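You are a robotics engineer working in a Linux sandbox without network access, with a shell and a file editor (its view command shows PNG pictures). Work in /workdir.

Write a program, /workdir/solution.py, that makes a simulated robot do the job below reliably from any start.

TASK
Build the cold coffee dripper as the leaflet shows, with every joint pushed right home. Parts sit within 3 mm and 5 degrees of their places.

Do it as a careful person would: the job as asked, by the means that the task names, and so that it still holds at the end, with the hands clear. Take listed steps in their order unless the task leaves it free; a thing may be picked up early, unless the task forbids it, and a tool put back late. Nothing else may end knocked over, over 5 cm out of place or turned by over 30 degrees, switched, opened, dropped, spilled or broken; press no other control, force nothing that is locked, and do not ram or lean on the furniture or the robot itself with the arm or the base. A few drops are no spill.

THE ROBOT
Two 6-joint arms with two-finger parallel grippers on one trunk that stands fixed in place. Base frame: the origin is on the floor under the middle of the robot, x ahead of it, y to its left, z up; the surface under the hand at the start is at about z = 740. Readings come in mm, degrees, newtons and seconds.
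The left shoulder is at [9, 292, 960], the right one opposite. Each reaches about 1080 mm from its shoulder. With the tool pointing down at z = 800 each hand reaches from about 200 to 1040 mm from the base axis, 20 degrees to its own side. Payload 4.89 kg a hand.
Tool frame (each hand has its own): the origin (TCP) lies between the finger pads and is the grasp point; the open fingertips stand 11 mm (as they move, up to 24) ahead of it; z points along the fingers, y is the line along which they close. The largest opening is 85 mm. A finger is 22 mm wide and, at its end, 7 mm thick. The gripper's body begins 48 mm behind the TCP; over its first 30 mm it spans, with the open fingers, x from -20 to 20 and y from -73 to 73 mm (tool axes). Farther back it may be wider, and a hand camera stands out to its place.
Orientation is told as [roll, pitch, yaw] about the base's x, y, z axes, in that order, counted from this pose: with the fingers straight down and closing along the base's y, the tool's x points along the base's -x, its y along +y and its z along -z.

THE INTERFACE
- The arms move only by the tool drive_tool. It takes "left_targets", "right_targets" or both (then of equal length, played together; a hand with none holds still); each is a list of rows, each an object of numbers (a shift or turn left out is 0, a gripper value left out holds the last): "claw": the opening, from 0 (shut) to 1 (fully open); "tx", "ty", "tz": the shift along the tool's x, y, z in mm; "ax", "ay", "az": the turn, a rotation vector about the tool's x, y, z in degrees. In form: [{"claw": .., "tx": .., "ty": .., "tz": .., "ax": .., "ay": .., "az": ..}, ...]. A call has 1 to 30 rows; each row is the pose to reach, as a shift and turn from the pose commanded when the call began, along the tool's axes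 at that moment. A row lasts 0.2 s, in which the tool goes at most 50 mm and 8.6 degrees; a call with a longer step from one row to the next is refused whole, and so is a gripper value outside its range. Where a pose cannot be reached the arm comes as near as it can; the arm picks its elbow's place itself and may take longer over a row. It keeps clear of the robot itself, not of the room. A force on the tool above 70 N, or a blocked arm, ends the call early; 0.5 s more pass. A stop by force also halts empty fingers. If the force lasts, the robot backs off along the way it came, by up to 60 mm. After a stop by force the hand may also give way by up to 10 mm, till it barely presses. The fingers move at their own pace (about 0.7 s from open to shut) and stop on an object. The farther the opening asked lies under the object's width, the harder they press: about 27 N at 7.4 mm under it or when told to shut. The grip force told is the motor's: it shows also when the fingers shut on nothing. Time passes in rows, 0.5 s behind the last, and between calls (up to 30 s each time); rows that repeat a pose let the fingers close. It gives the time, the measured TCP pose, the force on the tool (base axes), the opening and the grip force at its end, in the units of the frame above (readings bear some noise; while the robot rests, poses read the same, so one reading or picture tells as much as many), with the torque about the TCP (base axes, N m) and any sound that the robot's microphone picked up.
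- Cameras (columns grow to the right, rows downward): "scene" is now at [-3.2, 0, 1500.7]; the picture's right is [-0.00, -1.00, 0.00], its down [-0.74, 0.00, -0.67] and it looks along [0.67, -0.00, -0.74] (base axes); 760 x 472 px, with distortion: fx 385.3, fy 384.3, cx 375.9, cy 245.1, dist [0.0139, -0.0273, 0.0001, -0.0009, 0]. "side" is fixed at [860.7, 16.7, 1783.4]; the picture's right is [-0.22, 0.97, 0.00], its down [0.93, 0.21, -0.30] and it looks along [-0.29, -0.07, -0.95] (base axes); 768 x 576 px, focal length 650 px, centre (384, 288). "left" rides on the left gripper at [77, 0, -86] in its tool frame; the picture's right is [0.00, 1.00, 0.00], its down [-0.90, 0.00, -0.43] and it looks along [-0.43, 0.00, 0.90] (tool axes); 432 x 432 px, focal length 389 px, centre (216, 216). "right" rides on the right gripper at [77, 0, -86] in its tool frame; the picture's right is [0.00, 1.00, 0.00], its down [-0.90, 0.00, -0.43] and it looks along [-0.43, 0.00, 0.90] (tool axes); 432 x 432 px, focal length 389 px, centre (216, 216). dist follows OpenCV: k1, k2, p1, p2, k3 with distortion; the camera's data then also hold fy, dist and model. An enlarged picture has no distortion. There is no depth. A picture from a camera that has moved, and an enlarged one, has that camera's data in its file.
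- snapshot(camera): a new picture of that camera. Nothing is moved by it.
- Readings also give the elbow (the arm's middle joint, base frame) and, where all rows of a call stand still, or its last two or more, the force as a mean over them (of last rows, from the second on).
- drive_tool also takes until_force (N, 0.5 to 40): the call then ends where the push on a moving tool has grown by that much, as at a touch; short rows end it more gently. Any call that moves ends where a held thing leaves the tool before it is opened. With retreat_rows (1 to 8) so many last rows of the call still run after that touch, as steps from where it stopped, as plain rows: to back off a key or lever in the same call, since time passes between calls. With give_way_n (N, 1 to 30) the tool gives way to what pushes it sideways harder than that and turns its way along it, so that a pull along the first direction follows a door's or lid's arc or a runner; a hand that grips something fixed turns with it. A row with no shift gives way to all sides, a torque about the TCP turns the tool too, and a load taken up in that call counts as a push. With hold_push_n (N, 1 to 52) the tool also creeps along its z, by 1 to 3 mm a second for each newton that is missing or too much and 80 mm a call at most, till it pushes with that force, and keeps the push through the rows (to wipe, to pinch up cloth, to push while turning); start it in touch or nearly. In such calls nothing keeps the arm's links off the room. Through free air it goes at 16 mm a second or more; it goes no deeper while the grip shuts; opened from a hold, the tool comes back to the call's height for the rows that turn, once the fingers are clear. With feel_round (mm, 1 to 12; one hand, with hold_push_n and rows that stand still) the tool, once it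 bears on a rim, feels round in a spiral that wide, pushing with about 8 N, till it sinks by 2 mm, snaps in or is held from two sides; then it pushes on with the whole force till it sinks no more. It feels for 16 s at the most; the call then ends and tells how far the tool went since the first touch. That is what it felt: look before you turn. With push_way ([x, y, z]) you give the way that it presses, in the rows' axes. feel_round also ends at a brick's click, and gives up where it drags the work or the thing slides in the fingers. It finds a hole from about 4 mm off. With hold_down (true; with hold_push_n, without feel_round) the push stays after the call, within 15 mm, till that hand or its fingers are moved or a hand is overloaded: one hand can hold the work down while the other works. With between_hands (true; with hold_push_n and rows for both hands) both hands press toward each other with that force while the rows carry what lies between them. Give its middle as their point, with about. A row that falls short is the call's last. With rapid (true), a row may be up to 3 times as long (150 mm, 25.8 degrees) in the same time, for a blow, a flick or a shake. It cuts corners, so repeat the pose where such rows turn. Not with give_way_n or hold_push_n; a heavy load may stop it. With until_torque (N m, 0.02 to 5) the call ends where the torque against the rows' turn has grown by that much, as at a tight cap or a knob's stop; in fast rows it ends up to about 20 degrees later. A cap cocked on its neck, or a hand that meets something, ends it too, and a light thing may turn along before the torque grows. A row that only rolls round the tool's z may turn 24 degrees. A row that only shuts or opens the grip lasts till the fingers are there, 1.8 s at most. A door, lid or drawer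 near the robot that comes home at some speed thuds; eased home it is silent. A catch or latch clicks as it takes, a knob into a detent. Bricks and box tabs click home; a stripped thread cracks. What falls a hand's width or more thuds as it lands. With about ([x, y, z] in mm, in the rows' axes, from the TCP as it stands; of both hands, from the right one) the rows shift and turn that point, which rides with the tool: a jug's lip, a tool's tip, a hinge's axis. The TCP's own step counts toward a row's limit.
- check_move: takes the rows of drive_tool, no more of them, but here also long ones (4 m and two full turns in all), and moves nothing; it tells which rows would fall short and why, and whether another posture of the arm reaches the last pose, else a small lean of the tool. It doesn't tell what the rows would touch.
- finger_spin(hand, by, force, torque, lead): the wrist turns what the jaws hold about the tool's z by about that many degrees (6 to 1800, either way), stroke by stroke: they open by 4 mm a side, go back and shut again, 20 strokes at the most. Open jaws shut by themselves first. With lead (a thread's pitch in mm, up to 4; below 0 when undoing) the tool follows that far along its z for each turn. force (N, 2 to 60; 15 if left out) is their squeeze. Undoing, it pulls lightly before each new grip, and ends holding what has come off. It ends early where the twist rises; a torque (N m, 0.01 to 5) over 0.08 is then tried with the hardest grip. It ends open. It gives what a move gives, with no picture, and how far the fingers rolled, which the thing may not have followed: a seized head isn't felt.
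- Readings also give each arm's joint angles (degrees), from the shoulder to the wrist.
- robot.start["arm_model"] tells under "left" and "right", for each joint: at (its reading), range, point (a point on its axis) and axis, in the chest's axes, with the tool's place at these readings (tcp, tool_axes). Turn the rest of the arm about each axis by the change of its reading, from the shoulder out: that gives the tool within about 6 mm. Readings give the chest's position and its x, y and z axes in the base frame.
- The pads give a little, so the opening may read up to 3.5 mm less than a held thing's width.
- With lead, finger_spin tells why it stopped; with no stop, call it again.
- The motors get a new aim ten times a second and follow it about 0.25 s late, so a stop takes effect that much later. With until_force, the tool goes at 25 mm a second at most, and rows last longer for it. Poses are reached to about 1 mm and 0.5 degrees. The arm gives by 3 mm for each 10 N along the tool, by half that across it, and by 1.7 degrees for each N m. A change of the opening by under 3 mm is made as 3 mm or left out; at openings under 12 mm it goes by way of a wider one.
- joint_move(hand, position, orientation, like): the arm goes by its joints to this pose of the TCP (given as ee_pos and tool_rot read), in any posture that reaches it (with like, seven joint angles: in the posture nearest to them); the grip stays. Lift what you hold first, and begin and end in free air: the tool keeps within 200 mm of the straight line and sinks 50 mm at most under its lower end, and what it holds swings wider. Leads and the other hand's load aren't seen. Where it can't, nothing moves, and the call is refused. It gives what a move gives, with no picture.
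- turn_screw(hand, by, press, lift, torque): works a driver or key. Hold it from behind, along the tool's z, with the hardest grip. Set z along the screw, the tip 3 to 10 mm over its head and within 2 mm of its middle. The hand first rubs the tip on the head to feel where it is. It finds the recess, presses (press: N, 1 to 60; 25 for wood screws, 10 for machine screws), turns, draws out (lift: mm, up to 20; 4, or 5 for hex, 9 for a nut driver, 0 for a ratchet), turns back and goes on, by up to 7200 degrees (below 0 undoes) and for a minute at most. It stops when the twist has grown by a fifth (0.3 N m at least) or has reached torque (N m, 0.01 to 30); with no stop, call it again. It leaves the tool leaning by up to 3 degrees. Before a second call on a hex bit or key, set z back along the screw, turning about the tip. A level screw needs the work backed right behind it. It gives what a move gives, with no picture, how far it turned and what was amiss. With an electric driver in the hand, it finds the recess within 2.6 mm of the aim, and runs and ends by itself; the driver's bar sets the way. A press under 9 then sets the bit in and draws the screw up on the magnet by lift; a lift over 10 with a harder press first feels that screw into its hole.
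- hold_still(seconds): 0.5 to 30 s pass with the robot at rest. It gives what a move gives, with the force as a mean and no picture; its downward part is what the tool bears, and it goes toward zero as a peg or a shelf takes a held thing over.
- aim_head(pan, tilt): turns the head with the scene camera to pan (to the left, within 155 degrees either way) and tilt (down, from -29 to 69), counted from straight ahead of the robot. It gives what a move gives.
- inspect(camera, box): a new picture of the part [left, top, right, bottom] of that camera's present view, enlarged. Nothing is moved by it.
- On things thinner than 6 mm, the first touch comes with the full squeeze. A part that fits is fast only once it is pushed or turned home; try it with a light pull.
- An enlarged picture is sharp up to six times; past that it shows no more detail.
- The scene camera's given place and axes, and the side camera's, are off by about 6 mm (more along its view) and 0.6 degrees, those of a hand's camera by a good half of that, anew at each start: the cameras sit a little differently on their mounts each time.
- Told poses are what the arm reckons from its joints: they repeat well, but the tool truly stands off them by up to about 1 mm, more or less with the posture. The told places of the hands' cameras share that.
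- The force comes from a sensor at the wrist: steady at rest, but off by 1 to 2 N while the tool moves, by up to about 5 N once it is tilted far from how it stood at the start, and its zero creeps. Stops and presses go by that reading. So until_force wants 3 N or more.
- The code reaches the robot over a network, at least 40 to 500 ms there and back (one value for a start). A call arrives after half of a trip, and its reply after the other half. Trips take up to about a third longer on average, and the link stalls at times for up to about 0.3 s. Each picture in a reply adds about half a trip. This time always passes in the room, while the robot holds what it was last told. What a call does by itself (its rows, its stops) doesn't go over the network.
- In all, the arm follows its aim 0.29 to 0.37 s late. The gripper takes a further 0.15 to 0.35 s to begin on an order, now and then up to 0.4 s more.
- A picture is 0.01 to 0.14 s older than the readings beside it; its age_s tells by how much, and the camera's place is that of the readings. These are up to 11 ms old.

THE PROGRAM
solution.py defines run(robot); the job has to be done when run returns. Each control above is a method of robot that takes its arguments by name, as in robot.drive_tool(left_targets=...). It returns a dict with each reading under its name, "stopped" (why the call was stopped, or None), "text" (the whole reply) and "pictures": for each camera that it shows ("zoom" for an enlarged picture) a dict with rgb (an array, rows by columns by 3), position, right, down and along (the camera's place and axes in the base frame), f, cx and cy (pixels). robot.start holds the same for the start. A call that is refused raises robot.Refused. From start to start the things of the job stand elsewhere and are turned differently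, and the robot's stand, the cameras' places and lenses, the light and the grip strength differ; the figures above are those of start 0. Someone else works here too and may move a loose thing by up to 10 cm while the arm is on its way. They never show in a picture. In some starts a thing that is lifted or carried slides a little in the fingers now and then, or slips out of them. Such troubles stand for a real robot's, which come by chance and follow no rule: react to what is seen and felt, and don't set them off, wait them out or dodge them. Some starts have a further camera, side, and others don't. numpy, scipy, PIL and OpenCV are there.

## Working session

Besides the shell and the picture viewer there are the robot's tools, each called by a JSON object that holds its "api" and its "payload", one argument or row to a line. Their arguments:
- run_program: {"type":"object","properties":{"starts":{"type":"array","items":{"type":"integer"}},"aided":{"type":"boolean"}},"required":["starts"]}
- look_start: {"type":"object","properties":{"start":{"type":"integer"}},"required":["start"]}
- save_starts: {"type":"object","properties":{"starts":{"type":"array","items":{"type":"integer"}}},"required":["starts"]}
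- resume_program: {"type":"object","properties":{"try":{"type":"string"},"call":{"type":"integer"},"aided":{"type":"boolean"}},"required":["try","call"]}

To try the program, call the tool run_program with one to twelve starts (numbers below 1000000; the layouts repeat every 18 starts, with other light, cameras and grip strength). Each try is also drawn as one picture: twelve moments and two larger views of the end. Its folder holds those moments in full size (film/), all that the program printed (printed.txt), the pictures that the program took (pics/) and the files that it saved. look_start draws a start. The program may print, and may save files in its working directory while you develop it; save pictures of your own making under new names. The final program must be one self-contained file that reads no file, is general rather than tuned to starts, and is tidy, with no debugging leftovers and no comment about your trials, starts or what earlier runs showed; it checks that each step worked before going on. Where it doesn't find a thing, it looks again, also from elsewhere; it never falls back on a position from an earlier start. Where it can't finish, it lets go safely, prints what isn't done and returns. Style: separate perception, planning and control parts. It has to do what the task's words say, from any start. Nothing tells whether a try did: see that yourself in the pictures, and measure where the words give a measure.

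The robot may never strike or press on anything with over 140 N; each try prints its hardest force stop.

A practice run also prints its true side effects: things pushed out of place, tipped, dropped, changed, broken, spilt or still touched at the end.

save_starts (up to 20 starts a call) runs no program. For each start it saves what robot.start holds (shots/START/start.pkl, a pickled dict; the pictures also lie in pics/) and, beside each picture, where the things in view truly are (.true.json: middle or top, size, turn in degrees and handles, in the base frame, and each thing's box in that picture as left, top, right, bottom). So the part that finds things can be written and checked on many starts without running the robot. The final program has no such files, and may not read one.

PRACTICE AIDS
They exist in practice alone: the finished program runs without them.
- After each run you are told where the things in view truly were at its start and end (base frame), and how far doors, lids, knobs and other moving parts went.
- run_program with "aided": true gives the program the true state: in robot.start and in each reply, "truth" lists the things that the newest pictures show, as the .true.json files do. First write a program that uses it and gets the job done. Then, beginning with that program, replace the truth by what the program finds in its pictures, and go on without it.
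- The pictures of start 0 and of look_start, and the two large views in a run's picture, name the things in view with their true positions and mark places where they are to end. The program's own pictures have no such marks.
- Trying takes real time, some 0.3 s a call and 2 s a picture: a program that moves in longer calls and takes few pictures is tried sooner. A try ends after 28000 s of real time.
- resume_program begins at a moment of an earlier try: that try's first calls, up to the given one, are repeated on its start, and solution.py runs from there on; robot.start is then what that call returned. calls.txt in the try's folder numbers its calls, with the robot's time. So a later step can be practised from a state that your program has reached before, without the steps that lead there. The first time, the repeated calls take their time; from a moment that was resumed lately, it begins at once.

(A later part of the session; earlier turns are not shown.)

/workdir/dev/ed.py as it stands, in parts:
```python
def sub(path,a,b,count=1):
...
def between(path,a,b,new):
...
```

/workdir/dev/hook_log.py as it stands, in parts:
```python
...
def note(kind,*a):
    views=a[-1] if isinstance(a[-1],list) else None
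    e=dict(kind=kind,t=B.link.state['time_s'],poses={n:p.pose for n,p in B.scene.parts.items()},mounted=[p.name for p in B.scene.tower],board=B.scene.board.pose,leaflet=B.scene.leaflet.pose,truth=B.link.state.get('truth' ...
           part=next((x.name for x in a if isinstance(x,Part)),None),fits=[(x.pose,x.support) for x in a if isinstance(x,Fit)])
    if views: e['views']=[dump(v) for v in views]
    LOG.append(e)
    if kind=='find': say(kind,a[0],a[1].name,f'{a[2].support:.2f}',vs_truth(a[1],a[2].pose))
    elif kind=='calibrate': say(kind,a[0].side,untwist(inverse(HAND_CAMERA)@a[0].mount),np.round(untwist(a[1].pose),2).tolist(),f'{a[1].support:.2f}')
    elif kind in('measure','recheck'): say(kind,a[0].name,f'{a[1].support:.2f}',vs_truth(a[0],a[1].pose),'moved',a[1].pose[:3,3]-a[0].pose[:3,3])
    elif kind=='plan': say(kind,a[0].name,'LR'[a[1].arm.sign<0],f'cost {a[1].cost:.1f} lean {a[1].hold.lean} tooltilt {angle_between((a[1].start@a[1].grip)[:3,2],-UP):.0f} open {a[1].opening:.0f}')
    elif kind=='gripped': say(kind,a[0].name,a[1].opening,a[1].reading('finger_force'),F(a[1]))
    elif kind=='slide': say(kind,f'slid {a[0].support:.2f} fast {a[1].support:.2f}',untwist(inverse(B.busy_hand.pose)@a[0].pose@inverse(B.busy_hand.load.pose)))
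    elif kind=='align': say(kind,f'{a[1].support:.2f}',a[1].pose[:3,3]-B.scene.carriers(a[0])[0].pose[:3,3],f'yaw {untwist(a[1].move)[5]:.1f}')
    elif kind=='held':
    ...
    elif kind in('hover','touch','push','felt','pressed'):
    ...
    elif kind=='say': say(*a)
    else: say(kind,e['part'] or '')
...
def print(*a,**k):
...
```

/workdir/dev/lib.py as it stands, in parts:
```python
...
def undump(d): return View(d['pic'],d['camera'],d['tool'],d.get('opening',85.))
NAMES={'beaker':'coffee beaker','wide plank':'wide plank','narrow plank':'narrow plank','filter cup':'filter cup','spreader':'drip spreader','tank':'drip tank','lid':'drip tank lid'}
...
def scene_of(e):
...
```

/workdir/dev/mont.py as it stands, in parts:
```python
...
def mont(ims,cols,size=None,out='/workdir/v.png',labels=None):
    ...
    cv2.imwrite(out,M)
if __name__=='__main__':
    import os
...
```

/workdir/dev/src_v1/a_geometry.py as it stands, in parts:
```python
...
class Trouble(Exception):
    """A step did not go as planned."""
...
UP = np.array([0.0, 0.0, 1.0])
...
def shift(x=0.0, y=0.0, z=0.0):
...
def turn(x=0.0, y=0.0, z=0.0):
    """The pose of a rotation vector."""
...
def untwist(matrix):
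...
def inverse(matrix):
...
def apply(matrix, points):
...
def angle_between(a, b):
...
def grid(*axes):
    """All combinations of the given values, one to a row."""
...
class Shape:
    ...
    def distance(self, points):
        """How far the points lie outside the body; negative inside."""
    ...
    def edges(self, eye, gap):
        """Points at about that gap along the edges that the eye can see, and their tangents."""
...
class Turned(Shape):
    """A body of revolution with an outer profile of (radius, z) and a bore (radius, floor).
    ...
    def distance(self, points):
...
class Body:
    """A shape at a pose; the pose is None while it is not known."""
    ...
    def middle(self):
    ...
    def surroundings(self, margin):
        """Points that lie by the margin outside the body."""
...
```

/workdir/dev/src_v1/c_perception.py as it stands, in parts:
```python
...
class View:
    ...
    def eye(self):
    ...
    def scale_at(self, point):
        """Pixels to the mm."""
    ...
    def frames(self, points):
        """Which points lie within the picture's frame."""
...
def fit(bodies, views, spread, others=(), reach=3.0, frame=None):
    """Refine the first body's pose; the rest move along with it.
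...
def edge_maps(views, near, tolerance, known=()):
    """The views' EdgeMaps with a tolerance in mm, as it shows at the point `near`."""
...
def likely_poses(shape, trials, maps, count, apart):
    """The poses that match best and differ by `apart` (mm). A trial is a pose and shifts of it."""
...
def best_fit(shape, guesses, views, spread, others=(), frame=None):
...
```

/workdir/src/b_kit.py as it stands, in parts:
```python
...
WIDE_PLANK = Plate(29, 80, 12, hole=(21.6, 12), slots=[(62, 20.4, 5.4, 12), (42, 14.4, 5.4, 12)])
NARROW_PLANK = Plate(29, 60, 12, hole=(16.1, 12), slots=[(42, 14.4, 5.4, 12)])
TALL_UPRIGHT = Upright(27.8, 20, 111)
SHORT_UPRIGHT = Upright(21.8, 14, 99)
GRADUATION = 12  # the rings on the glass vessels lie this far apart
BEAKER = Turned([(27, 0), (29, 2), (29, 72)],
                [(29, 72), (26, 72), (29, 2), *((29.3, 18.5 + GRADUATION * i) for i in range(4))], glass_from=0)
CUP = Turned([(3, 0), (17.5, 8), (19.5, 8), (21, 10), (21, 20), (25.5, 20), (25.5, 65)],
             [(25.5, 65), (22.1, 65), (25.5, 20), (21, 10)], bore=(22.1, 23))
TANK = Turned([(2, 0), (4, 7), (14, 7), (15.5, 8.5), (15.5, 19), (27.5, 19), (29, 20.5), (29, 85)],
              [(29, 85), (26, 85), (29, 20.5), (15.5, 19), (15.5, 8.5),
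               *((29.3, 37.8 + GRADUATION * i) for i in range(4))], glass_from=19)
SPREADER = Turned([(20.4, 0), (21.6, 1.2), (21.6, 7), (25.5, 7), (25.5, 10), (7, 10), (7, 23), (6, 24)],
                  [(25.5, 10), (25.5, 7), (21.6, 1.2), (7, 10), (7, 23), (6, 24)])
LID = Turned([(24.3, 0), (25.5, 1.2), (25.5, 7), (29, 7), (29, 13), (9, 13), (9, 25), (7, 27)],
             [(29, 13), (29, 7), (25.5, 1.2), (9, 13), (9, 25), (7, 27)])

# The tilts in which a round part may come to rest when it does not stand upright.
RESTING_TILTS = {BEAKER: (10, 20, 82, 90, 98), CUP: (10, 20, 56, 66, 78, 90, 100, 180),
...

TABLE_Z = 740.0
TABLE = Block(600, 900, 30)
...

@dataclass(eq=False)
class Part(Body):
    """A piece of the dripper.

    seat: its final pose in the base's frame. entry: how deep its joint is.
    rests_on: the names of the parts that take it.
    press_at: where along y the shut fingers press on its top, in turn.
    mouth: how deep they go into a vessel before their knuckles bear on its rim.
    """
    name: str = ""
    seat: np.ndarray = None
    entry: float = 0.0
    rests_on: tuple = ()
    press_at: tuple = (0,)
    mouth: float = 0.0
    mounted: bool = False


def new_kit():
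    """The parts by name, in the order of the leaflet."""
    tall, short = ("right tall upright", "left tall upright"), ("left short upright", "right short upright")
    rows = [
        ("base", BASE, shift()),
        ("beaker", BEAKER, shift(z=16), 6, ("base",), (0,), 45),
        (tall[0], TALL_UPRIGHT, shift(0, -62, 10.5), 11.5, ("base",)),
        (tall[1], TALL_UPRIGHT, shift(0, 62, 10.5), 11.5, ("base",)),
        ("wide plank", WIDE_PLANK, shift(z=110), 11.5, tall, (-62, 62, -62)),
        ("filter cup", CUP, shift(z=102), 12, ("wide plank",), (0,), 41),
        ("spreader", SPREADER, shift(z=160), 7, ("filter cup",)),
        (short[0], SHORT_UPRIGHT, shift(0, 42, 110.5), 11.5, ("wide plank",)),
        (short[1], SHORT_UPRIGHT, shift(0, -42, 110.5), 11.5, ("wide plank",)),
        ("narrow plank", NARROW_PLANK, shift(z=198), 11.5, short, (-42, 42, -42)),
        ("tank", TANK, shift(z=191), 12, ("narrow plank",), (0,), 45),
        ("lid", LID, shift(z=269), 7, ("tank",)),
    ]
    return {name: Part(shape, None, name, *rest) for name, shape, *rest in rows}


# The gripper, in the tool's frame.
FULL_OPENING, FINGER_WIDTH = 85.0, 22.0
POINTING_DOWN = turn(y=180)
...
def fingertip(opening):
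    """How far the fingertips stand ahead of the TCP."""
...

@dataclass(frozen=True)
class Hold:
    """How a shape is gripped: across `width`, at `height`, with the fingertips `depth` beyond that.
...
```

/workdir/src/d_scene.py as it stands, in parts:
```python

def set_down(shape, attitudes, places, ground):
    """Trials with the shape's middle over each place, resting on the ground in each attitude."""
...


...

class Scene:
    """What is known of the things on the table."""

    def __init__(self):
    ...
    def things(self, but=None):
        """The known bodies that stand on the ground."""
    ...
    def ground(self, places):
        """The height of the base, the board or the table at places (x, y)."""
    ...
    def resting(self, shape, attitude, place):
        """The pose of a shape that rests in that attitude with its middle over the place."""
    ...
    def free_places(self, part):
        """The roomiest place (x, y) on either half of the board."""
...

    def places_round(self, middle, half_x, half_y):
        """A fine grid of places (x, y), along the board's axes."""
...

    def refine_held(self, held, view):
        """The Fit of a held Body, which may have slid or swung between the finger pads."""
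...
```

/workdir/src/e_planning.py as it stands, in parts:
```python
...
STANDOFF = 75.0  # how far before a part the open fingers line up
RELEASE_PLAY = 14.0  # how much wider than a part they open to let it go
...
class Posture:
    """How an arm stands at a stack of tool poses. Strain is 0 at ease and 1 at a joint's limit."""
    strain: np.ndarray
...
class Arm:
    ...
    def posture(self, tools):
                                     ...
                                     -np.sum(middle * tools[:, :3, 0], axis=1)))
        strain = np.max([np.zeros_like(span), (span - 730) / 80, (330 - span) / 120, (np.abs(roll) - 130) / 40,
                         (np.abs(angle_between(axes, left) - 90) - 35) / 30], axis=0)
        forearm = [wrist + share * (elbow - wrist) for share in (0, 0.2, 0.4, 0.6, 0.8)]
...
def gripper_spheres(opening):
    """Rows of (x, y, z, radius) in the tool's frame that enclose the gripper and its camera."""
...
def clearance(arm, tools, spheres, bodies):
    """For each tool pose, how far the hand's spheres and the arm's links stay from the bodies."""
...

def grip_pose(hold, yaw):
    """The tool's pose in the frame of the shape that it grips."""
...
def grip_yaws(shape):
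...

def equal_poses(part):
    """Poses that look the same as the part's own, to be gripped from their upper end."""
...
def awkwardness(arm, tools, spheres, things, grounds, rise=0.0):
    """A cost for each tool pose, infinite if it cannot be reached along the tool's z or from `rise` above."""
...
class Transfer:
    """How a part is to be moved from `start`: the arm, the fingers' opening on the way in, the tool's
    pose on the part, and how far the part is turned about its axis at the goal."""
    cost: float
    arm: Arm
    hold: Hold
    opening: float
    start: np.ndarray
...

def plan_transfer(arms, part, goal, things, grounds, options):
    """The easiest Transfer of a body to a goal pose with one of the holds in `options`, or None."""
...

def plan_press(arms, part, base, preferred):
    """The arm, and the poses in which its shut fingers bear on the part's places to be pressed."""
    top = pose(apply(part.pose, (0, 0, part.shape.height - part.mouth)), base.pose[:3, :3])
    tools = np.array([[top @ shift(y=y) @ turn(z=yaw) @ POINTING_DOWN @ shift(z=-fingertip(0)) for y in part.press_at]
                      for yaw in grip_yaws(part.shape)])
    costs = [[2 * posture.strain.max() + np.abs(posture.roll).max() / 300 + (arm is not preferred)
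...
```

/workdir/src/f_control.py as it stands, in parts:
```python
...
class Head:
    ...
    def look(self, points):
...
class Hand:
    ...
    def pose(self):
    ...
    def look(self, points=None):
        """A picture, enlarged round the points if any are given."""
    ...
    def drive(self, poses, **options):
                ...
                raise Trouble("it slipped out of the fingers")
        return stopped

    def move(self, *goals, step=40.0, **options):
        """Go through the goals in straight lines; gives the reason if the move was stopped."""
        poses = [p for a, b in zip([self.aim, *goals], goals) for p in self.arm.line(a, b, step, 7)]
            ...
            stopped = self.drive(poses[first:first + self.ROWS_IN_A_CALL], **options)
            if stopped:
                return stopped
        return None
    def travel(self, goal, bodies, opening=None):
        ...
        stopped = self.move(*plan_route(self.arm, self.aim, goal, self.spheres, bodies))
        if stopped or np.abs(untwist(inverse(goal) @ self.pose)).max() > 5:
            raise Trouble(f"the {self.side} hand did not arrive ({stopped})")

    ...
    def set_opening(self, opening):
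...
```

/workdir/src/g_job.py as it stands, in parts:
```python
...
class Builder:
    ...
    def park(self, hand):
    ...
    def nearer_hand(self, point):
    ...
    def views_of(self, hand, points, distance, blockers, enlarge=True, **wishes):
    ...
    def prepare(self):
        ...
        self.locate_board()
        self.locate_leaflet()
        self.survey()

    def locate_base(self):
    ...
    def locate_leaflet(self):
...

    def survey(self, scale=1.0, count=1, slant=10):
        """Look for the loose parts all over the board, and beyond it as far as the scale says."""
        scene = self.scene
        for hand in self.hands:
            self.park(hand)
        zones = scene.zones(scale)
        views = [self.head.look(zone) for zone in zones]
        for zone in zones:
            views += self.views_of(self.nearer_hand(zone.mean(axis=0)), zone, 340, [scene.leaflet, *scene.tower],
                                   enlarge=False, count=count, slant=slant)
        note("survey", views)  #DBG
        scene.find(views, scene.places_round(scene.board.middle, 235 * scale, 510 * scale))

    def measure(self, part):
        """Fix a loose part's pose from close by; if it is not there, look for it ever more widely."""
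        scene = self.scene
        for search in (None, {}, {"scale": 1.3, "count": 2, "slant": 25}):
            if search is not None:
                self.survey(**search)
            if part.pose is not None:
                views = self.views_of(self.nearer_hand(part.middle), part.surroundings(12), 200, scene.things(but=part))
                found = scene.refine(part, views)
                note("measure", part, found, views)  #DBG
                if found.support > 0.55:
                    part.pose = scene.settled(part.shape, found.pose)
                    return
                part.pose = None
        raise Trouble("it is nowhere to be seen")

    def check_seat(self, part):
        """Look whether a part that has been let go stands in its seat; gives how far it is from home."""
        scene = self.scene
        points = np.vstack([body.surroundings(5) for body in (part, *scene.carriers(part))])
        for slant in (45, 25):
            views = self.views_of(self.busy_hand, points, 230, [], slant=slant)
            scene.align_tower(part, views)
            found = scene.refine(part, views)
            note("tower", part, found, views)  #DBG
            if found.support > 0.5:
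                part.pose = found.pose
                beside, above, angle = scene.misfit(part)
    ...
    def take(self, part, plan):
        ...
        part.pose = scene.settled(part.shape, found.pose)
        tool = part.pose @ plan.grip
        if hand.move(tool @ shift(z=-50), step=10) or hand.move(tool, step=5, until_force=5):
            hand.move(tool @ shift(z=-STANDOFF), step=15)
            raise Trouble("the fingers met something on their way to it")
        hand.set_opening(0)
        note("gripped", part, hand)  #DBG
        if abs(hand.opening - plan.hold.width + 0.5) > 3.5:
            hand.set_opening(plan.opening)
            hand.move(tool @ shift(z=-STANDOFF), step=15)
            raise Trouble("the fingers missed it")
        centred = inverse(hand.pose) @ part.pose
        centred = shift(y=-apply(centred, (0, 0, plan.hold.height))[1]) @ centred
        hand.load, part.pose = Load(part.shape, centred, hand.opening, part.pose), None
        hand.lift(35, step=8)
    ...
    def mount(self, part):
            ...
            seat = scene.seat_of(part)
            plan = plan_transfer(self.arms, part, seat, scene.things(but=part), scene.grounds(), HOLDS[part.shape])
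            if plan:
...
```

View /workdir/v.png

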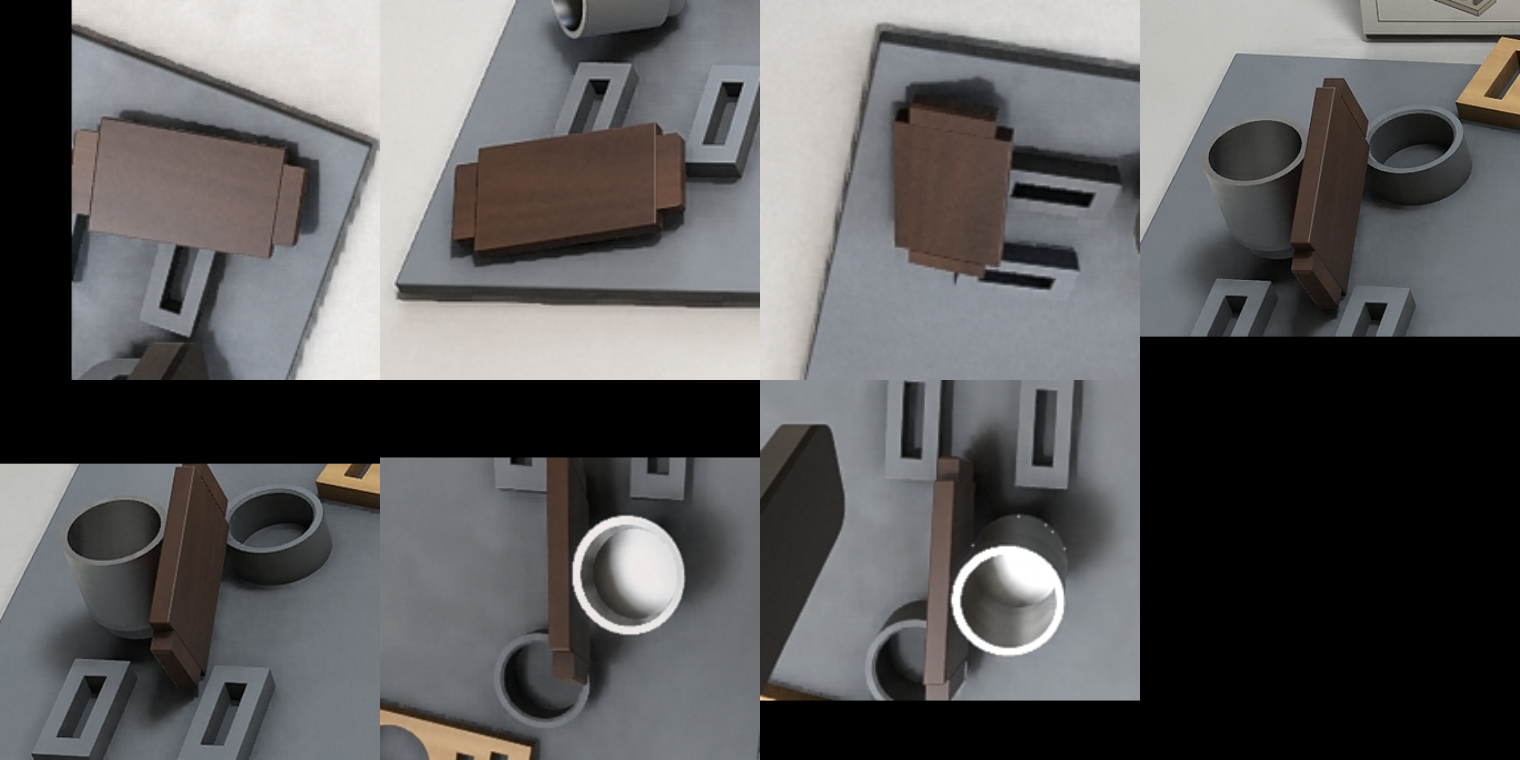

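```bash
cd /workdir && cat > dev/t19.py <<'E'
exec(open('/workdir/dev/lib.py').read())
rings=[(29.3, 18.5 + GRADUATION * i) for i in range(4)]
def mk(c): return Turned([(27, 0), (29, 2), (29, 72)],c+rings,glass_from=0)
M={'now':mk([(29,72),(26,72),(29,2)]),'f3':mk([(29,72),(26,72),(29,2),(26,3)]),'f4':mk([(29,72),(26,72),(29,2),(26,4)]),'f5':mk([(29,72),(26,72),(29,2),(26,5)]),'f6':mk([(29,72),(26,72),(29,2),(26,6)]),'b':mk([(29,72),(26,72),(29,2),(27,0)])}
ims=[]
for f in sorted(glob.glob('runs/013_*/log.pkl'))+sorted(glob.glob('runs/012_*/log.pkl'))[:4]:
    L=pickle.load(open(f,'rb')); n=0
    for e in L:
        if e['kind'] in('measure','tower') and e['part']=='beaker' and n<3:
            n+=1; V=[undump(d) for d in e['views']]; P=e['fits'][0][0]; s=scene_of(e); o=s.things(but=s.parts['beaker'])
            T=[t for t in e['truth'] if t['name']=='coffee beaker'][0]
            Q=P@shift(z=73)@turn(x=180); row=[]
            for k,m in M.items():
                a,b=(fit([Body(m,p)],V,(3,3,2,4,4,4),o) for p in (P,Q)); row.append(f'{k} {a.support:.2f}/{b.support:.2f}')
            print(f[5:16],e['kind'][:4],f"tilt {angle_between(P[:3,2],UP):.0f} true {T['tilt']}",*row)
            if '11' in f[8:] and n>1: ims+=[v.rgb[...,::-1] for v in V]
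mont(ims,4,432)
E
OMP_NUM_THREADS=1 python3 dev/t19.py
```

```text
013_start10 meas tilt 0 true 0 now 0.84/0.80 f3 0.81/0.78 f4 0.81/0.75 f5 0.82/0.74 f6 0.82/0.75 b 0.79/0.80
013_start10 meas tilt 90 true 90 now 0.78/0.70 f3 0.71/0.70 f4 0.71/0.67 f5 0.75/0.67 f6 0.77/0.67 b 0.75/0.73
013_start10 towe tilt 0 true 0 now 0.70/0.66 f3 0.66/0.60 f4 0.67/0.60 f5 0.68/0.61 f6 0.70/0.60 b 0.65/0.64
013_start11 meas tilt 0 true 0 now 0.85/0.82 f3 0.81/0.78 f4 0.83/0.76 f5 0.84/0.76 f6 0.83/0.77 b 0.80/0.82
013_start11 meas tilt 90 true 90 now 0.75/0.81 f3 0.71/0.76 f4 0.70/0.76 f5 0.69/0.80 f6 0.70/0.80 b 0.71/0.77
013_start11 towe tilt 0 true 180 now 0.65/0.71 f3 0.63/0.64 f4 0.62/0.62 f5 0.63/0.68 f6 0.62/0.70 b 0.65/0.68
013_start14 meas tilt 0 true 0 now 0.84/0.83 f3 0.82/0.81 f4 0.84/0.79 f5 0.84/0.76 f6 0.83/0.78 b 0.82/0.82
013_start14 meas tilt 93 true 90 now 0.09/0.10 f3 0.08/0.09 f4 0.08/0.09 f5 0.08/0.09 f6 0.08/0.09 b 0.09/0.10
013_start14 meas tilt 6 true 90 now 0.29/0.27 f3 0.28/0.27 f4 0.28/0.28 f5 0.28/0.27 f6 0.29/0.28 b 0.28/0.27
013_start5/ meas tilt 0 true 0 now 0.88/0.86 f3 0.86/0.84 f4 0.87/0.81 f5 0.88/0.80 f6 0.87/0.81 b 0.84/0.84
013_start5/ towe tilt 0 true 0 now 0.78/0.75 f3 0.75/0.71 f4 0.75/0.70 f5 0.78/0.70 f6 0.78/0.69 b 0.73/0.74
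013_start5/ towe tilt 0 true 0 now 0.73/0.70 f3 0.71/0.68 f4 0.71/0.66 f5 0.73/0.67 f6 0.73/0.66 b 0.70/0.68
013_start6/ meas tilt 0 true 0 now 0.79/0.75 f3 0.75/0.73 f4 0.77/0.70 f5 0.77/0.69 f6 0.77/0.69 b 0.75/0.75
013_start6/ meas tilt 102 true 102 now 0.78/0.74 f3 0.71/0.71 f4 0.67/0.70 f5 0.75/0.68 f6 0.78/0.69 b 0.75/0.69
013_start6/ meas tilt 102 true 102 now 0.78/0.75 f3 0.71/0.70 f4 0.71/0.70 f5 0.74/0.70 f6 0.77/0.66 b 0.74/0.66
013_start8/ meas tilt 0 true 0 now 0.86/0.84 f3 0.84/0.83 f4 0.85/0.79 f5 0.86/0.78 f6 0.85/0.78 b 0.82/0.81
013_start8/ meas tilt 0 true 0 now 0.86/0.82 f3 0.84/0.81 f4 0.85/0.78 f5 0.85/0.77 f6 0.84/0.77 b 0.83/0.81
013_start8/ towe tilt 0 true 0 now 0.75/0.75 f3 0.71/0.71 f4 0.73/0.70 f5 0.70/0.70 f6 0.74/0.69 b 0.71/0.72
012_start1/ meas tilt 0 true 0 now 0.83/0.81 f3 0.80/0.79 f4 0.82/0.77 f5 0.82/0.76 f6 0.81/0.77 b 0.79/0.80
012_start1/ towe tilt 0 true 0 now 0.75/0.72 f3 0.71/0.70 f4 0.72/0.68 f5 0.72/0.69 f6 0.74/0.68 b 0.70/0.71
012_start1/ towe tilt 0 true 0 now 0.72/0.70 f3 0.68/0.68 f4 0.69/0.65 f5 0.67/0.64 f6 0.71/0.64 b 0.67/0.67
012_start12 meas tilt 17 true 17 now 0.76/0.72 f3 0.71/0.71 f4 0.73/0.68 f5 0.75/0.68 f6 0.75/0.68 b 0.70/0.71
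012_start12 towe tilt 2 true 2 now 0.68/0.65 f3 0.66/0.65 f4 0.63/0.62 f5 0.68/0.61 f6 0.68/0.61 b 0.65/0.60
012_start12 towe tilt 0 true 0 now 0.63/0.60 f3 0.61/0.60 f4 0.61/0.56 f5 0.63/0.57 f6 0.64/0.56 b 0.60/0.53
012_start13 meas tilt 0 true 0 now 0.84/0.80 f3 0.80/0.77 f4 0.81/0.76 f5 0.83/0.75 f6 0.83/0.76 b 0.80/0.81
012_start13 towe tilt 1 true 0 now 0.74/0.70 f3 0.68/0.70 f4 0.71/0.68 f5 0.74/0.67 f6 0.76/0.67 b 0.72/0.69
012_start13 towe tilt 0 true 0 now 0.71/0.71 f3 0.69/0.68 f4 0.68/0.67 f5 0.71/0.68 f6 0.71/0.67 b 0.67/0.67
012_start16 meas tilt 22 true 23 now 0.87/0.83 f3 0.83/0.82 f4 0.85/0.79 f5 0.86/0.77 f6 0.86/0.77 b 0.82/0.81
012_start16 towe tilt 1 true 0 now 0.72/0.70 f3 0.67/0.68 f4 0.68/0.66 f5 0.73/0.66 f6 0.75/0.66 b 0.71/0.69
012_start16 towe tilt 0 true 0 now 0.74/0.70 f3 0.71/0.68 f4 0.71/0.67 f5 0.73/0.66 f6 0.73/0.67 b 0.69/0.68
```

View /workdir/v.png

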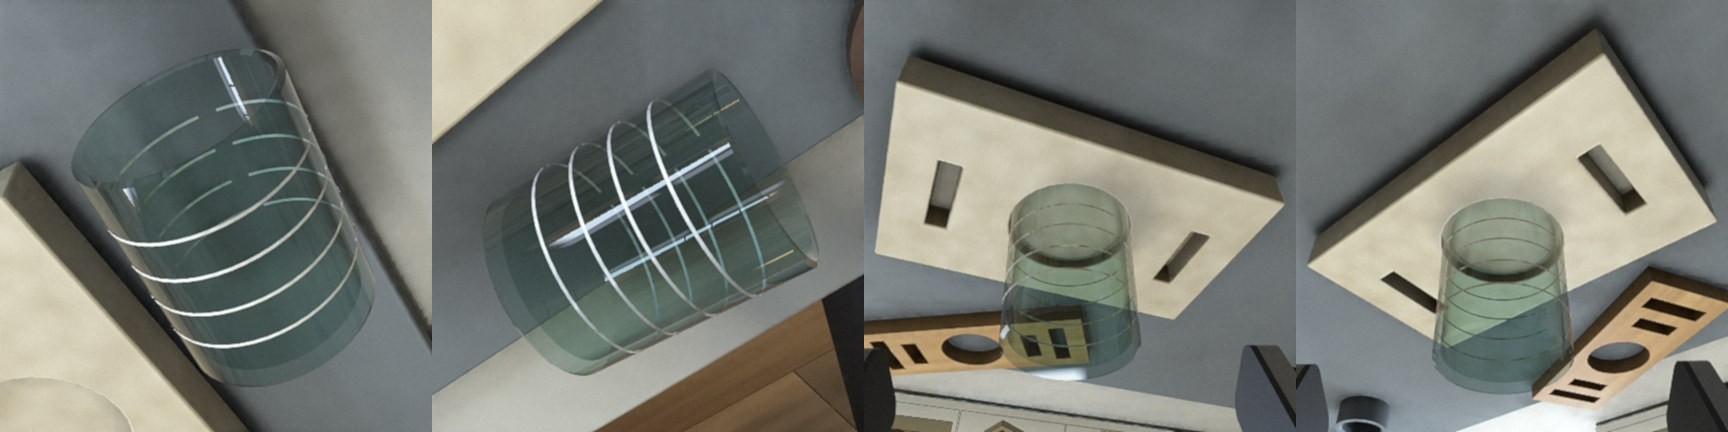

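```bash
cd /workdir && cp -r src dev/src_v2 && cat dev/ed.py && python3 - <<'E'
import sys; sys.path.insert(0,'dev')
from ed import *
k='src/b_kit.py'
sub(k,'''                [(29, 72), (26, 72), (29, 2), *((29.3, 18.5 + GRADUATION * i) for i in range(4))], glass_from=0)''',
'''                [(29, 72), (26, 72), (26, 6), (29, 2), *((29.3, 18.5 + GRADUATION * i) for i in range(4))],
                glass_from=0)''')
s=open(k).read()
a=s.index('# The tilts in which a round part'); b=s.index('TABLE_Z =')
s=s[:a]+s[b:]
a=s.index('@dataclass(frozen=True)\nclass Hold')
s=s[:a]+'''@dataclass(eq=False)
class Hold:
    """A way to grip a shape: its width there, the tool's pose in its frame, and a cost for being a poor way."""
    width: float
    tool: np.ndarray
    cost: float


def holds(width, height, depth, *leans):
    """Holds across a shape's x at that height, with the tool leaning from its axis to either side.

    The tool leans about the line along which it closes. The fingers' corners reach `depth` farther in.
    """
    return [Hold(width, shift(z=height) @ turn(z=90) @ POINTING_DOWN @ turn(y=side * lean)
                 @ shift(z=depth - FINGER_WIDTH / 2 * np.sin(np.radians(lean)) - fingertip(width)), lean / 20)
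            for lean in leans for side in ((1, -1) if lean else (1,))]


def upright_holds(shape):
    """By its edges: from above while it stands, else aslant with the fingers clear of the ground."""
    width, height = 2 * shape.half[0], shape.height
    return (holds(width, height - 23, 14, 0, 15, 30) + holds(width, 0.6 * height, 2, 45)
            + holds(width, 0.6 * height, 7.5, 60))


def lying(shape):
    """The attitude in which a flat shape lies on its face, lengthwise along y."""
    return turn(x=90) if isinstance(shape, Upright) else np.eye(4)


def flat_holds(shape):
    """For a flat shape that leans on something: by its edges, more or less deeply, or by its faces."""
    thick, width, length = np.sort(2 * shape.half)
    ways = [(width, 0, depth, 1 - depth / 2) for depth in (thick / 2 - 1.3, 1, -1.5)] + [(thick, 90, 15 - width / 2, 2)]
    return [Hold(across, shift(*shape.middle) @ inverse(lying(shape)) @ shift(y=along * length) @ turn(y=roll)
                 @ turn(z=yaw) @ POINTING_DOWN @ shift(z=depth - fingertip(across)), cost + 3 * along)
            for (across, roll, depth, cost), along, yaw in product(ways, (0, 0.27), (90, -90))]


SLANTS, STEEP, SIDEWAYS = (0, 15, 30, 45, 60), (0, 12), (45, 75, 90, 105, 120)

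# The holds with which a part can be set into its seat.
HOLDS = {BEAKER: holds(58, 58, 20, *SLANTS), CUP: holds(51, 50, 20, *SLANTS), TANK: holds(58, 70, 20, *SLANTS),
         TALL_UPRIGHT: upright_holds(TALL_UPRIGHT), SHORT_UPRIGHT: upright_holds(SHORT_UPRIGHT),
         WIDE_PLANK: holds(58, 6, 4, *STEEP), NARROW_PLANK: holds(58, 6, 4, *STEEP),
         SPREADER: holds(14, 17, 5.5, *STEEP), LID: holds(18, 20, 5.5, *STEEP)}

# Further holds, which serve to lay a part down in a better way.
TURNING_HOLDS = {BEAKER: holds(58, 36, 20, 90, 135), CUP: holds(51, 40, 20, 90, 135), TANK: holds(58, 50, 20, 90, 135),
                 SPREADER: holds(51, 8.5, 10, *SIDEWAYS), LID: holds(58, 10, 10, *SIDEWAYS),
                 **{shape: flat_holds(shape) for shape in (TALL_UPRIGHT, SHORT_UPRIGHT, WIDE_PLANK, NARROW_PLANK)}}
'''
open(k,'w').write(s)

p='src/e_planning.py'
sub(p,'''        strain = np.max([np.zeros_like(span), (span - 730) / 80, (330 - span) / 120, (np.abs(roll) - 130) / 40,
                         (np.abs(angle_between(axes, left) - 90) - 35) / 30], axis=0)''',
'''        near_trunk = (self.foot[0] + 280 - centre[:, 0]) / 70
        strain = np.max([np.zeros_like(span), (span - 730) / 80, (330 - span) / 120, (np.abs(roll) - 130) / 40,
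                         (np.abs(angle_between(axes, left) - 90) - 35) / 30, near_trunk], axis=0)''')
sub(p,'''Strain is 0 at ease and 1 at a joint's limit."""''','''Strain is 0 at ease and 1 at the limit of its reach."""''')
s=open(p).read()
a=s.index('def grip_pose'); b=s.index('def equal_poses')
s=s[:a]+'''def equal_yaws(shape):
    """The turns about its axis after which a shape looks the same."""
    return np.arange(0, 360, 15 if shape.is_round else 180)


'''+s[b:]
a=s.index('def plan_transfer'); b=s.index('def plan_press')
s=s[:a]+'''def plan_transfer(arms, part, goal, scene, options, start=None):
    """The easiest Transfer of a part to a goal pose with one of the holds in `options`, or None."""
    body = Body(part.shape, part.pose if start is None else start)
    things, grounds, yaws, transfers = scene.things(but=part), scene.grounds(), equal_yaws(part.shape), []
    for arm, hold in product(arms, options):
        grips = np.array([turn(z=yaw) @ hold.tool for yaw in yaws])
        setting = awkwardness(arm, goal @ grips, gripper_spheres(hold.width + RELEASE_PLAY), things, grounds, rise=50)
        if np.isinf(setting).all():
            continue
        for start, play in product(equal_poses(body), (27, 12, 6)):
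            tools = start @ grips
            taking = awkwardness(arm, tools, gripper_spheres(hold.width + play), things, grounds, rise=40)
            taking[clearance(arm, tools, gripper_spheres(hold.width), grounds) < -0.3] = np.inf
            for failed in part.failed_grips:
                taking += 10 * (np.abs(tools - failed) < (0.3, 0.3, 0.3, 15)).all(axis=(1, 2))
            rolling = np.abs(arm.posture(tools).roll[:, None] - arm.posture(goal @ grips).roll)
            reaching = np.linalg.norm(body.middle - arm.foot)
            costs = taking[:, None] + setting + rolling / 200 + hold.cost + 20 / play + reaching / 300
            take, put = np.unravel_index(np.argmin(costs), costs.shape)
            transfers.append(Transfer(costs[take, put], arm, hold.width, hold.width + play, start, grips[take],
                                      turn(z=yaws[put] - yaws[take])))
    return min((each for each in transfers if np.isfinite(each.cost)), key=lambda each: each.cost, default=None)


def plan_detour(arms, part, seat, scene):
    """A Transfer to a free place, and the pose there, from which the part can be taken to its seat."""
    shape, best = part.shape, (np.inf, None, None)
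    for place, (release, rest) in product(scene.free_places(part), laying_attitudes(part.shape)):
        goal, settled = (scene.resting(shape, attitude, place) for attitude in (release, rest))
        first = plan_transfer(arms, part, goal, scene, HOLDS[shape] + TURNING_HOLDS[shape])
        if first and first.cost < best[0]:
            second = plan_transfer(arms, part, seat, scene, HOLDS[shape], start=settled)
            if second and first.cost + second.cost < best[0]:
                best = (first.cost + second.cost, first, goal)
    return best[1:]


def laying_attitudes(shape):
    """Pairs of the attitude in which a part may be let go on the ground, and that in which it comes to rest."""
    upright = [(np.eye(4), np.eye(4))]
    if shape in (SPREADER, LID):
        return upright + [(turn(z=yaw) @ turn(y=tilt), np.eye(4)) for yaw in range(0, 360, 90) for tilt in (35, 65)]
    if shape.is_round:
        return upright * (shape is BEAKER) + [(turn(z=yaw) @ turn(y=90),) * 2 for yaw in range(0, 360, 60)]
    return [(turn(z=yaw) @ turn(y=roll) @ lying(shape), turn(z=yaw) @ lying(shape))
            for yaw in range(0, 360, 90) for roll in (0, 50)]


'''+s[b:]
s=s.replace('''    """How a part is to be moved from `start`: the arm, the fingers' opening on the way in, the tool's
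    pose on the part, and how far the part is turned about its axis at the goal."""
    cost: float
    arm: Arm
    hold: Hold
''','''    """How a part is to be moved from `start`: the arm, the part's width in the grip, the fingers' opening
    on the way in, the tool's pose on the part, and how far the part is turned about its axis at the goal."""
    cost: float
    arm: Arm
    width: float
''')
s=s.replace('''    tools = np.array([[top @ shift(y=y) @ turn(z=yaw) @ POINTING_DOWN @ shift(z=-fingertip(0)) for y in part.press_at]
                      for yaw in grip_yaws(part.shape)])''','''    tools = np.array([[top @ shift(y=y) @ turn(z=yaw) @ POINTING_DOWN @ shift(z=-fingertip(0)) for y in part.press_at]
                      for yaw in 90 + equal_yaws(part.shape)])''')
open(p,'w').write(s)

sub(k,'''    mouth: how deep they go into a vessel before their knuckles bear on its rim.
''','''    mouth: how deep they go into a vessel before their knuckles bear on its rim.
    mirages: places where it seemed to be, but was not when looked at closely.
    failed_grips: tool poses from which it could not be taken.
''')
sub(k,'''    mounted: bool = False
''','''    mounted: bool = False
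    mirages: tuple = ()
    failed_grips: tuple = ()
''')

f='src/f_control.py'
sub(f,'''        """Go through the goals in straight lines; gives the reason if the move was stopped."""''','''        """Go through the goals in straight lines; gives the reason if the move ended early."""''')
sub(f,'''                return stopped
        return None
''','''                return stopped
        return "the arm fell short" if np.abs(untwist(inverse(goals[-1]) @ self.pose)).max() > 5 else None
''')
sub(f,'''        if stopped or np.abs(untwist(inverse(goal) @ self.pose)).max() > 5:
''','''        if stopped:
''')
E
```

```text
def sub(path,a,b,count=1):
    path='/workdir/'+path; s=open(path).read(); assert a in s,(path,a); open(path,'w').write(s.replace(a,b,count))
def between(path,a,b,new):
    path='/workdir/'+path; s=open(path).read(); i=s.index(a); j=len(s) if b is None else s.index(b,i); open(path,'w').write(s[:i]+new+s[j:])
```

```bash
cd /workdir && python3 - <<'E'
import sys; sys.path.insert(0,'dev')
from ed import *
d='src/d_scene.py'
between(d,'def set_down','class Scene','''def set_down(shape, attitudes, places, ground, rises=(0,)):
    """Trials with the shape's middle over each place, in each attitude, and by each rise above the ground."""
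    tiles = np.unique(places // 120, axis=0, return_inverse=True)[1].ravel()
    for attitude in attitudes:
        start = attitude @ shift(*-shape.middle)
        hull = apply(start, shape.hull)
        low = hull[hull[:, 2] < hull[:, 2].min() + 23]
        shifts = np.c_[places, (ground(places[:, None] + low[:, :2]) - low[:, 2]).max(axis=1)]
        for tile in np.unique(tiles):
            yield start, np.vstack([shifts[tiles == tile] + rise * UP for rise in rises])


def nearby(shape, guess, reach, angle):
    """Trials that are shifted from the guess by up to `reach`, and turned about each axis by the angle."""
    steps, angles = np.linspace(-reach, reach, 9), (-angle, 0, angle)
    return [(guess @ shift(*shape.middle) @ turn(*turns) @ shift(*-shape.middle), grid(steps, steps, steps[2:-2]))
            for turns in grid(angles, angles, (0,) if shape.is_round else angles)]


def usual_attitudes(shape):
    return [np.eye(4)] if shape.is_round else [turn(z=yaw) @ lying(shape) for yaw in range(0, 180, 5)]


def all_attitudes(shape):
    if shape.is_round:
        return [turn(z=yaw) @ turn(y=tilt) for tilt in range(0, 181, 15)
                for yaw in np.linspace(0, 360, 1 + int(0.6 * shape.radius * np.sin(np.radians(tilt))), endpoint=False)]
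    poises = [turn(x=pitch) @ turn(y=roll) @ lying(shape) for pitch in (-28, -14, 0, 14, 28) for roll in range(0, 180, 30)]
    return [turn(z=yaw) @ poise for yaw in range(0, 180, 10) for poise in poises + [np.eye(4)]]


@dataclass
class Search:
    """How to seek a part: in which attitudes and how far above the ground, at how many places that are
    a step apart, with what tolerance for its edges, and which support is enough."""
    attitudes: callable
    rises: tuple
    count: int
    step: float
    tolerance: float
    enough: float


QUICK = Search(usual_attitudes, (0,), 5000, 4, 3, 0.7)
THOROUGH = Search(all_attitudes, (0, 9, 18), 400, 8, 4.5, 0.45)


''')
between(d,'    def places_round','    def refine_held','''    def places_round(self, middle, half_x, half_y, step=4):
        """A grid of places (x, y), along the board's axes."""
        offsets = grid(np.arange(-half_x, half_x + 1, step), np.arange(-half_y, half_y + 1, step))
        return middle[:2] + offsets @ self.board.pose[:2, :2].T

    def busy_places(self, part, maps, places, count):
        """So many of the places that are free for the part, round which the views show the most unexplained edges."""
        points = np.c_[places, self.ground(places) + 20]
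        clutter, in_sight = np.sum([edge_map.clutter(points, 35 * edge_map.view.scale_at(points.mean(axis=0)))
                                    * edge_map.view.frames(points)[None] for edge_map in maps], axis=0)
        merit = clutter / (in_sight + 0.5)
        for body in self.things(but=part):
            merit[body.distance(points) < -5] = 0
        for mirage in part.mirages:
            merit[np.linalg.norm(places - mirage[:2], axis=1) < 30] = 0
        return places[np.argsort(-merit)[:count]]

    def search(self, part, views, area, how):
        """The best Fit of a part within an area, which is given by its middle and its half sides."""
        shape, others = part.shape, self.things(but=part)
        coarse, fine = (edge_maps(views, area[0], tolerance, [*others, self.board]) for tolerance in (how.tolerance, 2))
        places = self.busy_places(part, coarse, self.places_round(*area, how.step), how.count)
        trials = set_down(shape, how.attitudes(shape), places, self.ground, how.rises)
        guesses = likely_poses(shape, trials, coarse, 10, 2 * how.step)
        if how is THOROUGH:
            guesses = [better for guess in guesses for better in likely_poses(shape, nearby(shape, guess, 8, 6), fine, 1, 0)]
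        return best_fit(shape, guesses, views, (4, 4, 3, 6, 6, 6), others)

    def find(self, views, area):
        """Bring the loose parts' poses up to date; those that the views do not show get none."""
        def overlap(part, found, other):
            return other.distance(apply(found.pose, part.shape.middle)) < 8

        for part in self.loose:
            if part.pose is not None:
                found = fit([part], views, (3, 3, 2, 3, 3, 3), self.things(but=part))
                note("find", "check", part, found)  #DBG
                part.pose = found.pose if found.support > 0.55 else None
        for how in (QUICK, THOROUGH):
            fits, sought = {}, [part for part in self.loose if part.pose is None]
            while sought:
                fits.update({part: self.search(part, views, area, how) for part in sought if part not in fits})
                best = max(sought, key=lambda part: fits[part].support)
                note("find", how.attitudes.__name__, best, fits[best])  #DBG
                if fits[best].support < how.enough:
                    break
                best.pose = fits[best].pose
                sought.remove(best)
                fits = {part: found for part, found in fits.items()
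                        if found.support > 0 and not overlap(part, found, best)}

    def refine(self, part, views):
        """The best Fit of a part that is within a centimetre of where it is thought to be."""
        shape, others, spread = part.shape, self.things(but=part), (3, 3, 2, 4, 4, 4)
        guesses = likely_poses(shape, nearby(shape, part.pose, 10, 5), edge_maps(views, part.middle, 1.5), 5, 2)
        found = best_fit(shape, [part.pose, *guesses], views, spread, others)
        return best_fit(shape, [found.pose @ each for each in LOOKALIKES.get(shape, [np.eye(4)])], views, spread, others)

''')
sub('src/b_kit.py','TABLE_Z =','''# The moves after which a glass vessel looks nearly the same.
RING_STEPS = [shift(z=GRADUATION * i) for i in (0, -1, 1)]
LOOKALIKES = {TANK: RING_STEPS, BEAKER: [step @ end for step in RING_STEPS for end in (shift(), shift(z=73) @ turn(x=180))]}

TABLE_Z =''')
g='src/g_job.py'
between(g,'    def survey','    def check_seat','''    def survey(self, scale=1.0, count=1, slant=10):
        """Views from all over the board, and beyond it as far as the scale says, with the area that they show."""
        scene = self.scene
        for hand in self.hands:
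            self.park(hand)
        zones = scene.zones(scale)
        views = [self.head.look(zone) for zone in zones]
        for zone in zones:
            views += self.views_of(self.nearer_hand(zone.mean(axis=0)), zone, 340, [scene.leaflet, *scene.tower],
                                   enlarge=False, count=count, slant=slant)
        note("survey", views)  #DBG
        return views, (scene.board.middle, 235 * scale, 510 * scale)

    def confirm(self, part):
        """Fix a loose part's pose from close by; False if it is not where it was thought to be."""
        scene = self.scene
        views = self.views_of(self.nearer_hand(part.middle), part.surroundings(12), 200, scene.things(but=part))
        fits = [scene.refine(part, views)]
        if fits[0].support < 0.7:
            fits.append(scene.search(part, views, (part.middle, 40, 40), THOROUGH))
        found = max(fits, key=lambda each: each.support)
        note("measure", part, found, views)  #DBG
        if found.support < 0.55:
            part.mirages, part.pose = (*part.mirages, part.middle), None
            return False
        part.pose = found.pose
        part.pose = scene.settled(part.shape, scene.refine(part, views).pose if found is not fits[0] else found.pose)
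        return True

    def measure(self, part):
        """Fix a loose part's pose; if it is not where it was, look for it ever more widely."""
        part.mirages = ()
        if part.pose is not None and self.confirm(part):
            return
        for wishes in ({}, {"scale": 1.3, "count": 2, "slant": 25}):
            survey = self.survey(**wishes)
            for _ in range(3):
                self.scene.find(*survey)
                if part.pose is None:
                    break
                if self.confirm(part):
                    return
        raise Trouble("it is nowhere to be seen")

''')
sub(g,'''        self.locate_leaflet()
        self.survey()
''','''        self.locate_leaflet()
        self.scene.find(*self.survey())
''')
between(g,'''        tool = part.pose @ plan.grip
        if hand.move''','''        hand.load, part.pose = Load''','''        tool = part.pose @ plan.grip
        stopped = hand.move(tool @ shift(z=-50), step=10) or hand.move(tool, step=5, until_force=5)
        if not stopped:
            hand.set_opening(0)
            note("gripped", part, hand)  #DBG
        if stopped or abs(hand.opening - plan.width + 0.5) > 3.5:
            part.failed_grips += (tool,)
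            hand.set_opening(plan.opening)
            hand.move(tool @ shift(z=-STANDOFF), step=15)
            raise Trouble("the fingers did not get to it" if stopped else "the fingers missed it")
        centred = inverse(hand.pose) @ part.pose
        centred = shift(y=-(centred @ plan.grip)[1, 3]) @ centred
''')
sub(g,"plan_transfer(self.arms, part, seat, scene.things(but=part), scene.grounds(), HOLDS[part.shape])","plan_transfer(self.arms, part, seat, scene, HOLDS[part.shape])")
sub('dev/hook_log.py',"lean {a[1].hold.lean} ","lean {angle_between(a[1].grip[:3,2],-UP):.0f} w {a[1].width:.0f} ")
E
cat > dev/t20.py <<'E'
"""replay the surveys of logs through find: t20.py RUN [starts]"""
exec(open('/workdir/dev/lib.py').read())
def tname(p): return NAMES.get(p.name,' '.join(p.name.split()[1:]))
def err(p,P,T):
    ts=[t for t in T if t['name']==tname(p)]
    if P is None or not ts: return 'none' if P is None else 'notruth'
    c=apply(P,p.shape.middle); t=min(ts,key=lambda t:np.linalg.norm(c-t['centre'])); d=np.linalg.norm(c-t['centre']); tilt=angle_between(P[:3,2],UP)
    dt=min(abs(tilt-t['tilt']),abs(180-tilt-t['tilt']) if not p.shape.is_round or p.shape is BEAKER else 999)
    return f"{'ok ' if d<5 and dt<6 else 'BAD'} d {d:.1f} tilt {tilt:.0f}/{t['tilt']}"
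if __name__=='__main__':
  for f in sorted(glob.glob(f'/workdir/runs/{sys.argv[1]}_*/log.pkl')):
    k=f.split('start')[1].split('/')[0]
    if sys.argv[2:] and k not in sys.argv[2:]: continue
    L=pickle.load(open(f,'rb')); seen=set(); alltruth={}
    for i,e in enumerate(L):
        if e['kind']!='survey': continue
        s=scene_of(e); T=next((x['truth'] for x in L[i:] if x['truth']),[])
        key=tuple(p.name for p in s.loose if p.pose is None)+(len(s.tower),len(e['views']))
        if key in seen: continue
        seen.add(key); V=[undump(d) for d in e['views']]; t0=time.time(); out=[]
        def note(kind,stage,p,found):
            r=err(p,found.pose,T)
            if stage!='check' and (stage[0]=='a' or r[:2]!='ok' or found.support<QUICK.enough) or stage=='check' and (found.support<0.55 or r[:2]!='ok'): out.append(f'   {stage[:5]} {p.name} {found.support:.2f} {r}')
        sc=1.3 if len(V)>12 else 1
        s.find(V,(s.board.middle,235*sc,510*sc))
        print(k,f"t {e['t']:.0f} views {len(V)} cpu {time.time()-t0:.0f}",*out,sep='\n' if len(out)>1 else ' ',flush=True)
E
export OMP_NUM_THREADS=1; (python3 dev/t20.py 013 5 6 10 > a.txt 2>&1 &  python3 dev/t20.py 013 8 11 14 > b.txt 2>&1; wait); cat a.txt b.txt
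```

```text
10
t 128 views 12 cpu 104
   usual beaker 0.69 ok  d 1.3 tilt 0/0
   all_a filter cup 0.85 ok  d 0.6 tilt 91/90
   all_a beaker 0.69 ok  d 1.3 tilt 0/0
   all_a tank 0.63 ok  d 2.1 tilt 0/0
10
t 242 views 12 cpu 33
   usual beaker 0.30 BAD d 12.4 tilt 2/90
   all_a beaker 0.79 ok  d 3.0 tilt 90/90
10
t 427 views 12 cpu 43
   usual right tall upright 0.37 BAD d 31.7 tilt 92/90
   all_a right tall upright 0.81 ok  d 1.6 tilt 90/90
5
t 116 views 12 cpu 55
   usual beaker 0.67 ok  d 1.6 tilt 0/0
   all_a beaker 0.67 ok  d 1.6 tilt 0/0
5 t 298 views 12 cpu 11
5 t 453 views 12 cpu 10    usual left tall upright 0.84 BAD d 235.5 tilt 90/73
5 t 544 views 18 cpu 13    usual left tall upright 0.80 BAD d 679.9 tilt 89/180
6
t 113 views 12 cpu 51
   usual tank 0.69 ok  d 0.5 tilt 0/0
   all_a tank 0.69 ok  d 0.5 tilt 1/0
6
t 214 views 12 cpu 14
   usual beaker 0.39 BAD d 9.1 tilt 4/102
   all_a beaker 0.73 ok  d 1.4 tilt 102/102
11
t 128 views 12 cpu 107
   usual tank 0.67 ok  d 0.3 tilt 0/0
   all_a narrow plank 0.93 ok  d 1.7 tilt 8/9
   all_a tank 0.67 ok  d 0.3 tilt 0/0
   all_a beaker 0.62 ok  d 2.0 tilt 180/0
11
t 240 views 12 cpu 25
   usual beaker 0.31 BAD d 15.5 tilt 1/90
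   all_a beaker 0.62 ok  d 1.4 tilt 90/90
14
t 111 views 12 cpu 59
   usual beaker 0.68 ok  d 1.0 tilt 0/0
   all_a beaker 0.68 ok  d 1.0 tilt 0/0
14
t 204 views 12 cpu 26
   usual beaker 0.44 BAD d 13.8 tilt 1/90
   all_a beaker 0.74 ok  d 1.7 tilt 90/90
14 t 297 views 18 cpu 5    usual beaker 0.74 BAD d 729.4 tilt 2/90
14
t 505 views 12 cpu 33
   usual right tall upright 0.49 BAD d 459.8 tilt 90/90
   all_a right tall upright 0.84 ok  d 1.6 tilt 90/90
8
t 113 views 12 cpu 50
   usual filter cup 0.39 BAD d 514.4 tilt 2/58
   all_a filter cup 0.71 ok  d 2.0 tilt 56/58
8 t 211 views 12 cpu 4
8 t 353 views 12 cpu 8
8
t 514 views 12 cpu 37
   check filter cup 0.21 BAD d 26.3 tilt 59/66
   usual left tall upright 0.62 BAD d 287.8 tilt 88/0
   all_a left tall upright 0.83 ok  d 3.5 tilt 87/93
   all_a filter cup 0.59 ok  d 2.5 tilt 66/66
8
t 614 views 18 cpu 41
   usual left tall upright 0.68 BAD d 624.6 tilt 88/0
   all_a left tall upright 0.71 BAD d 188.3 tilt 118/93
```

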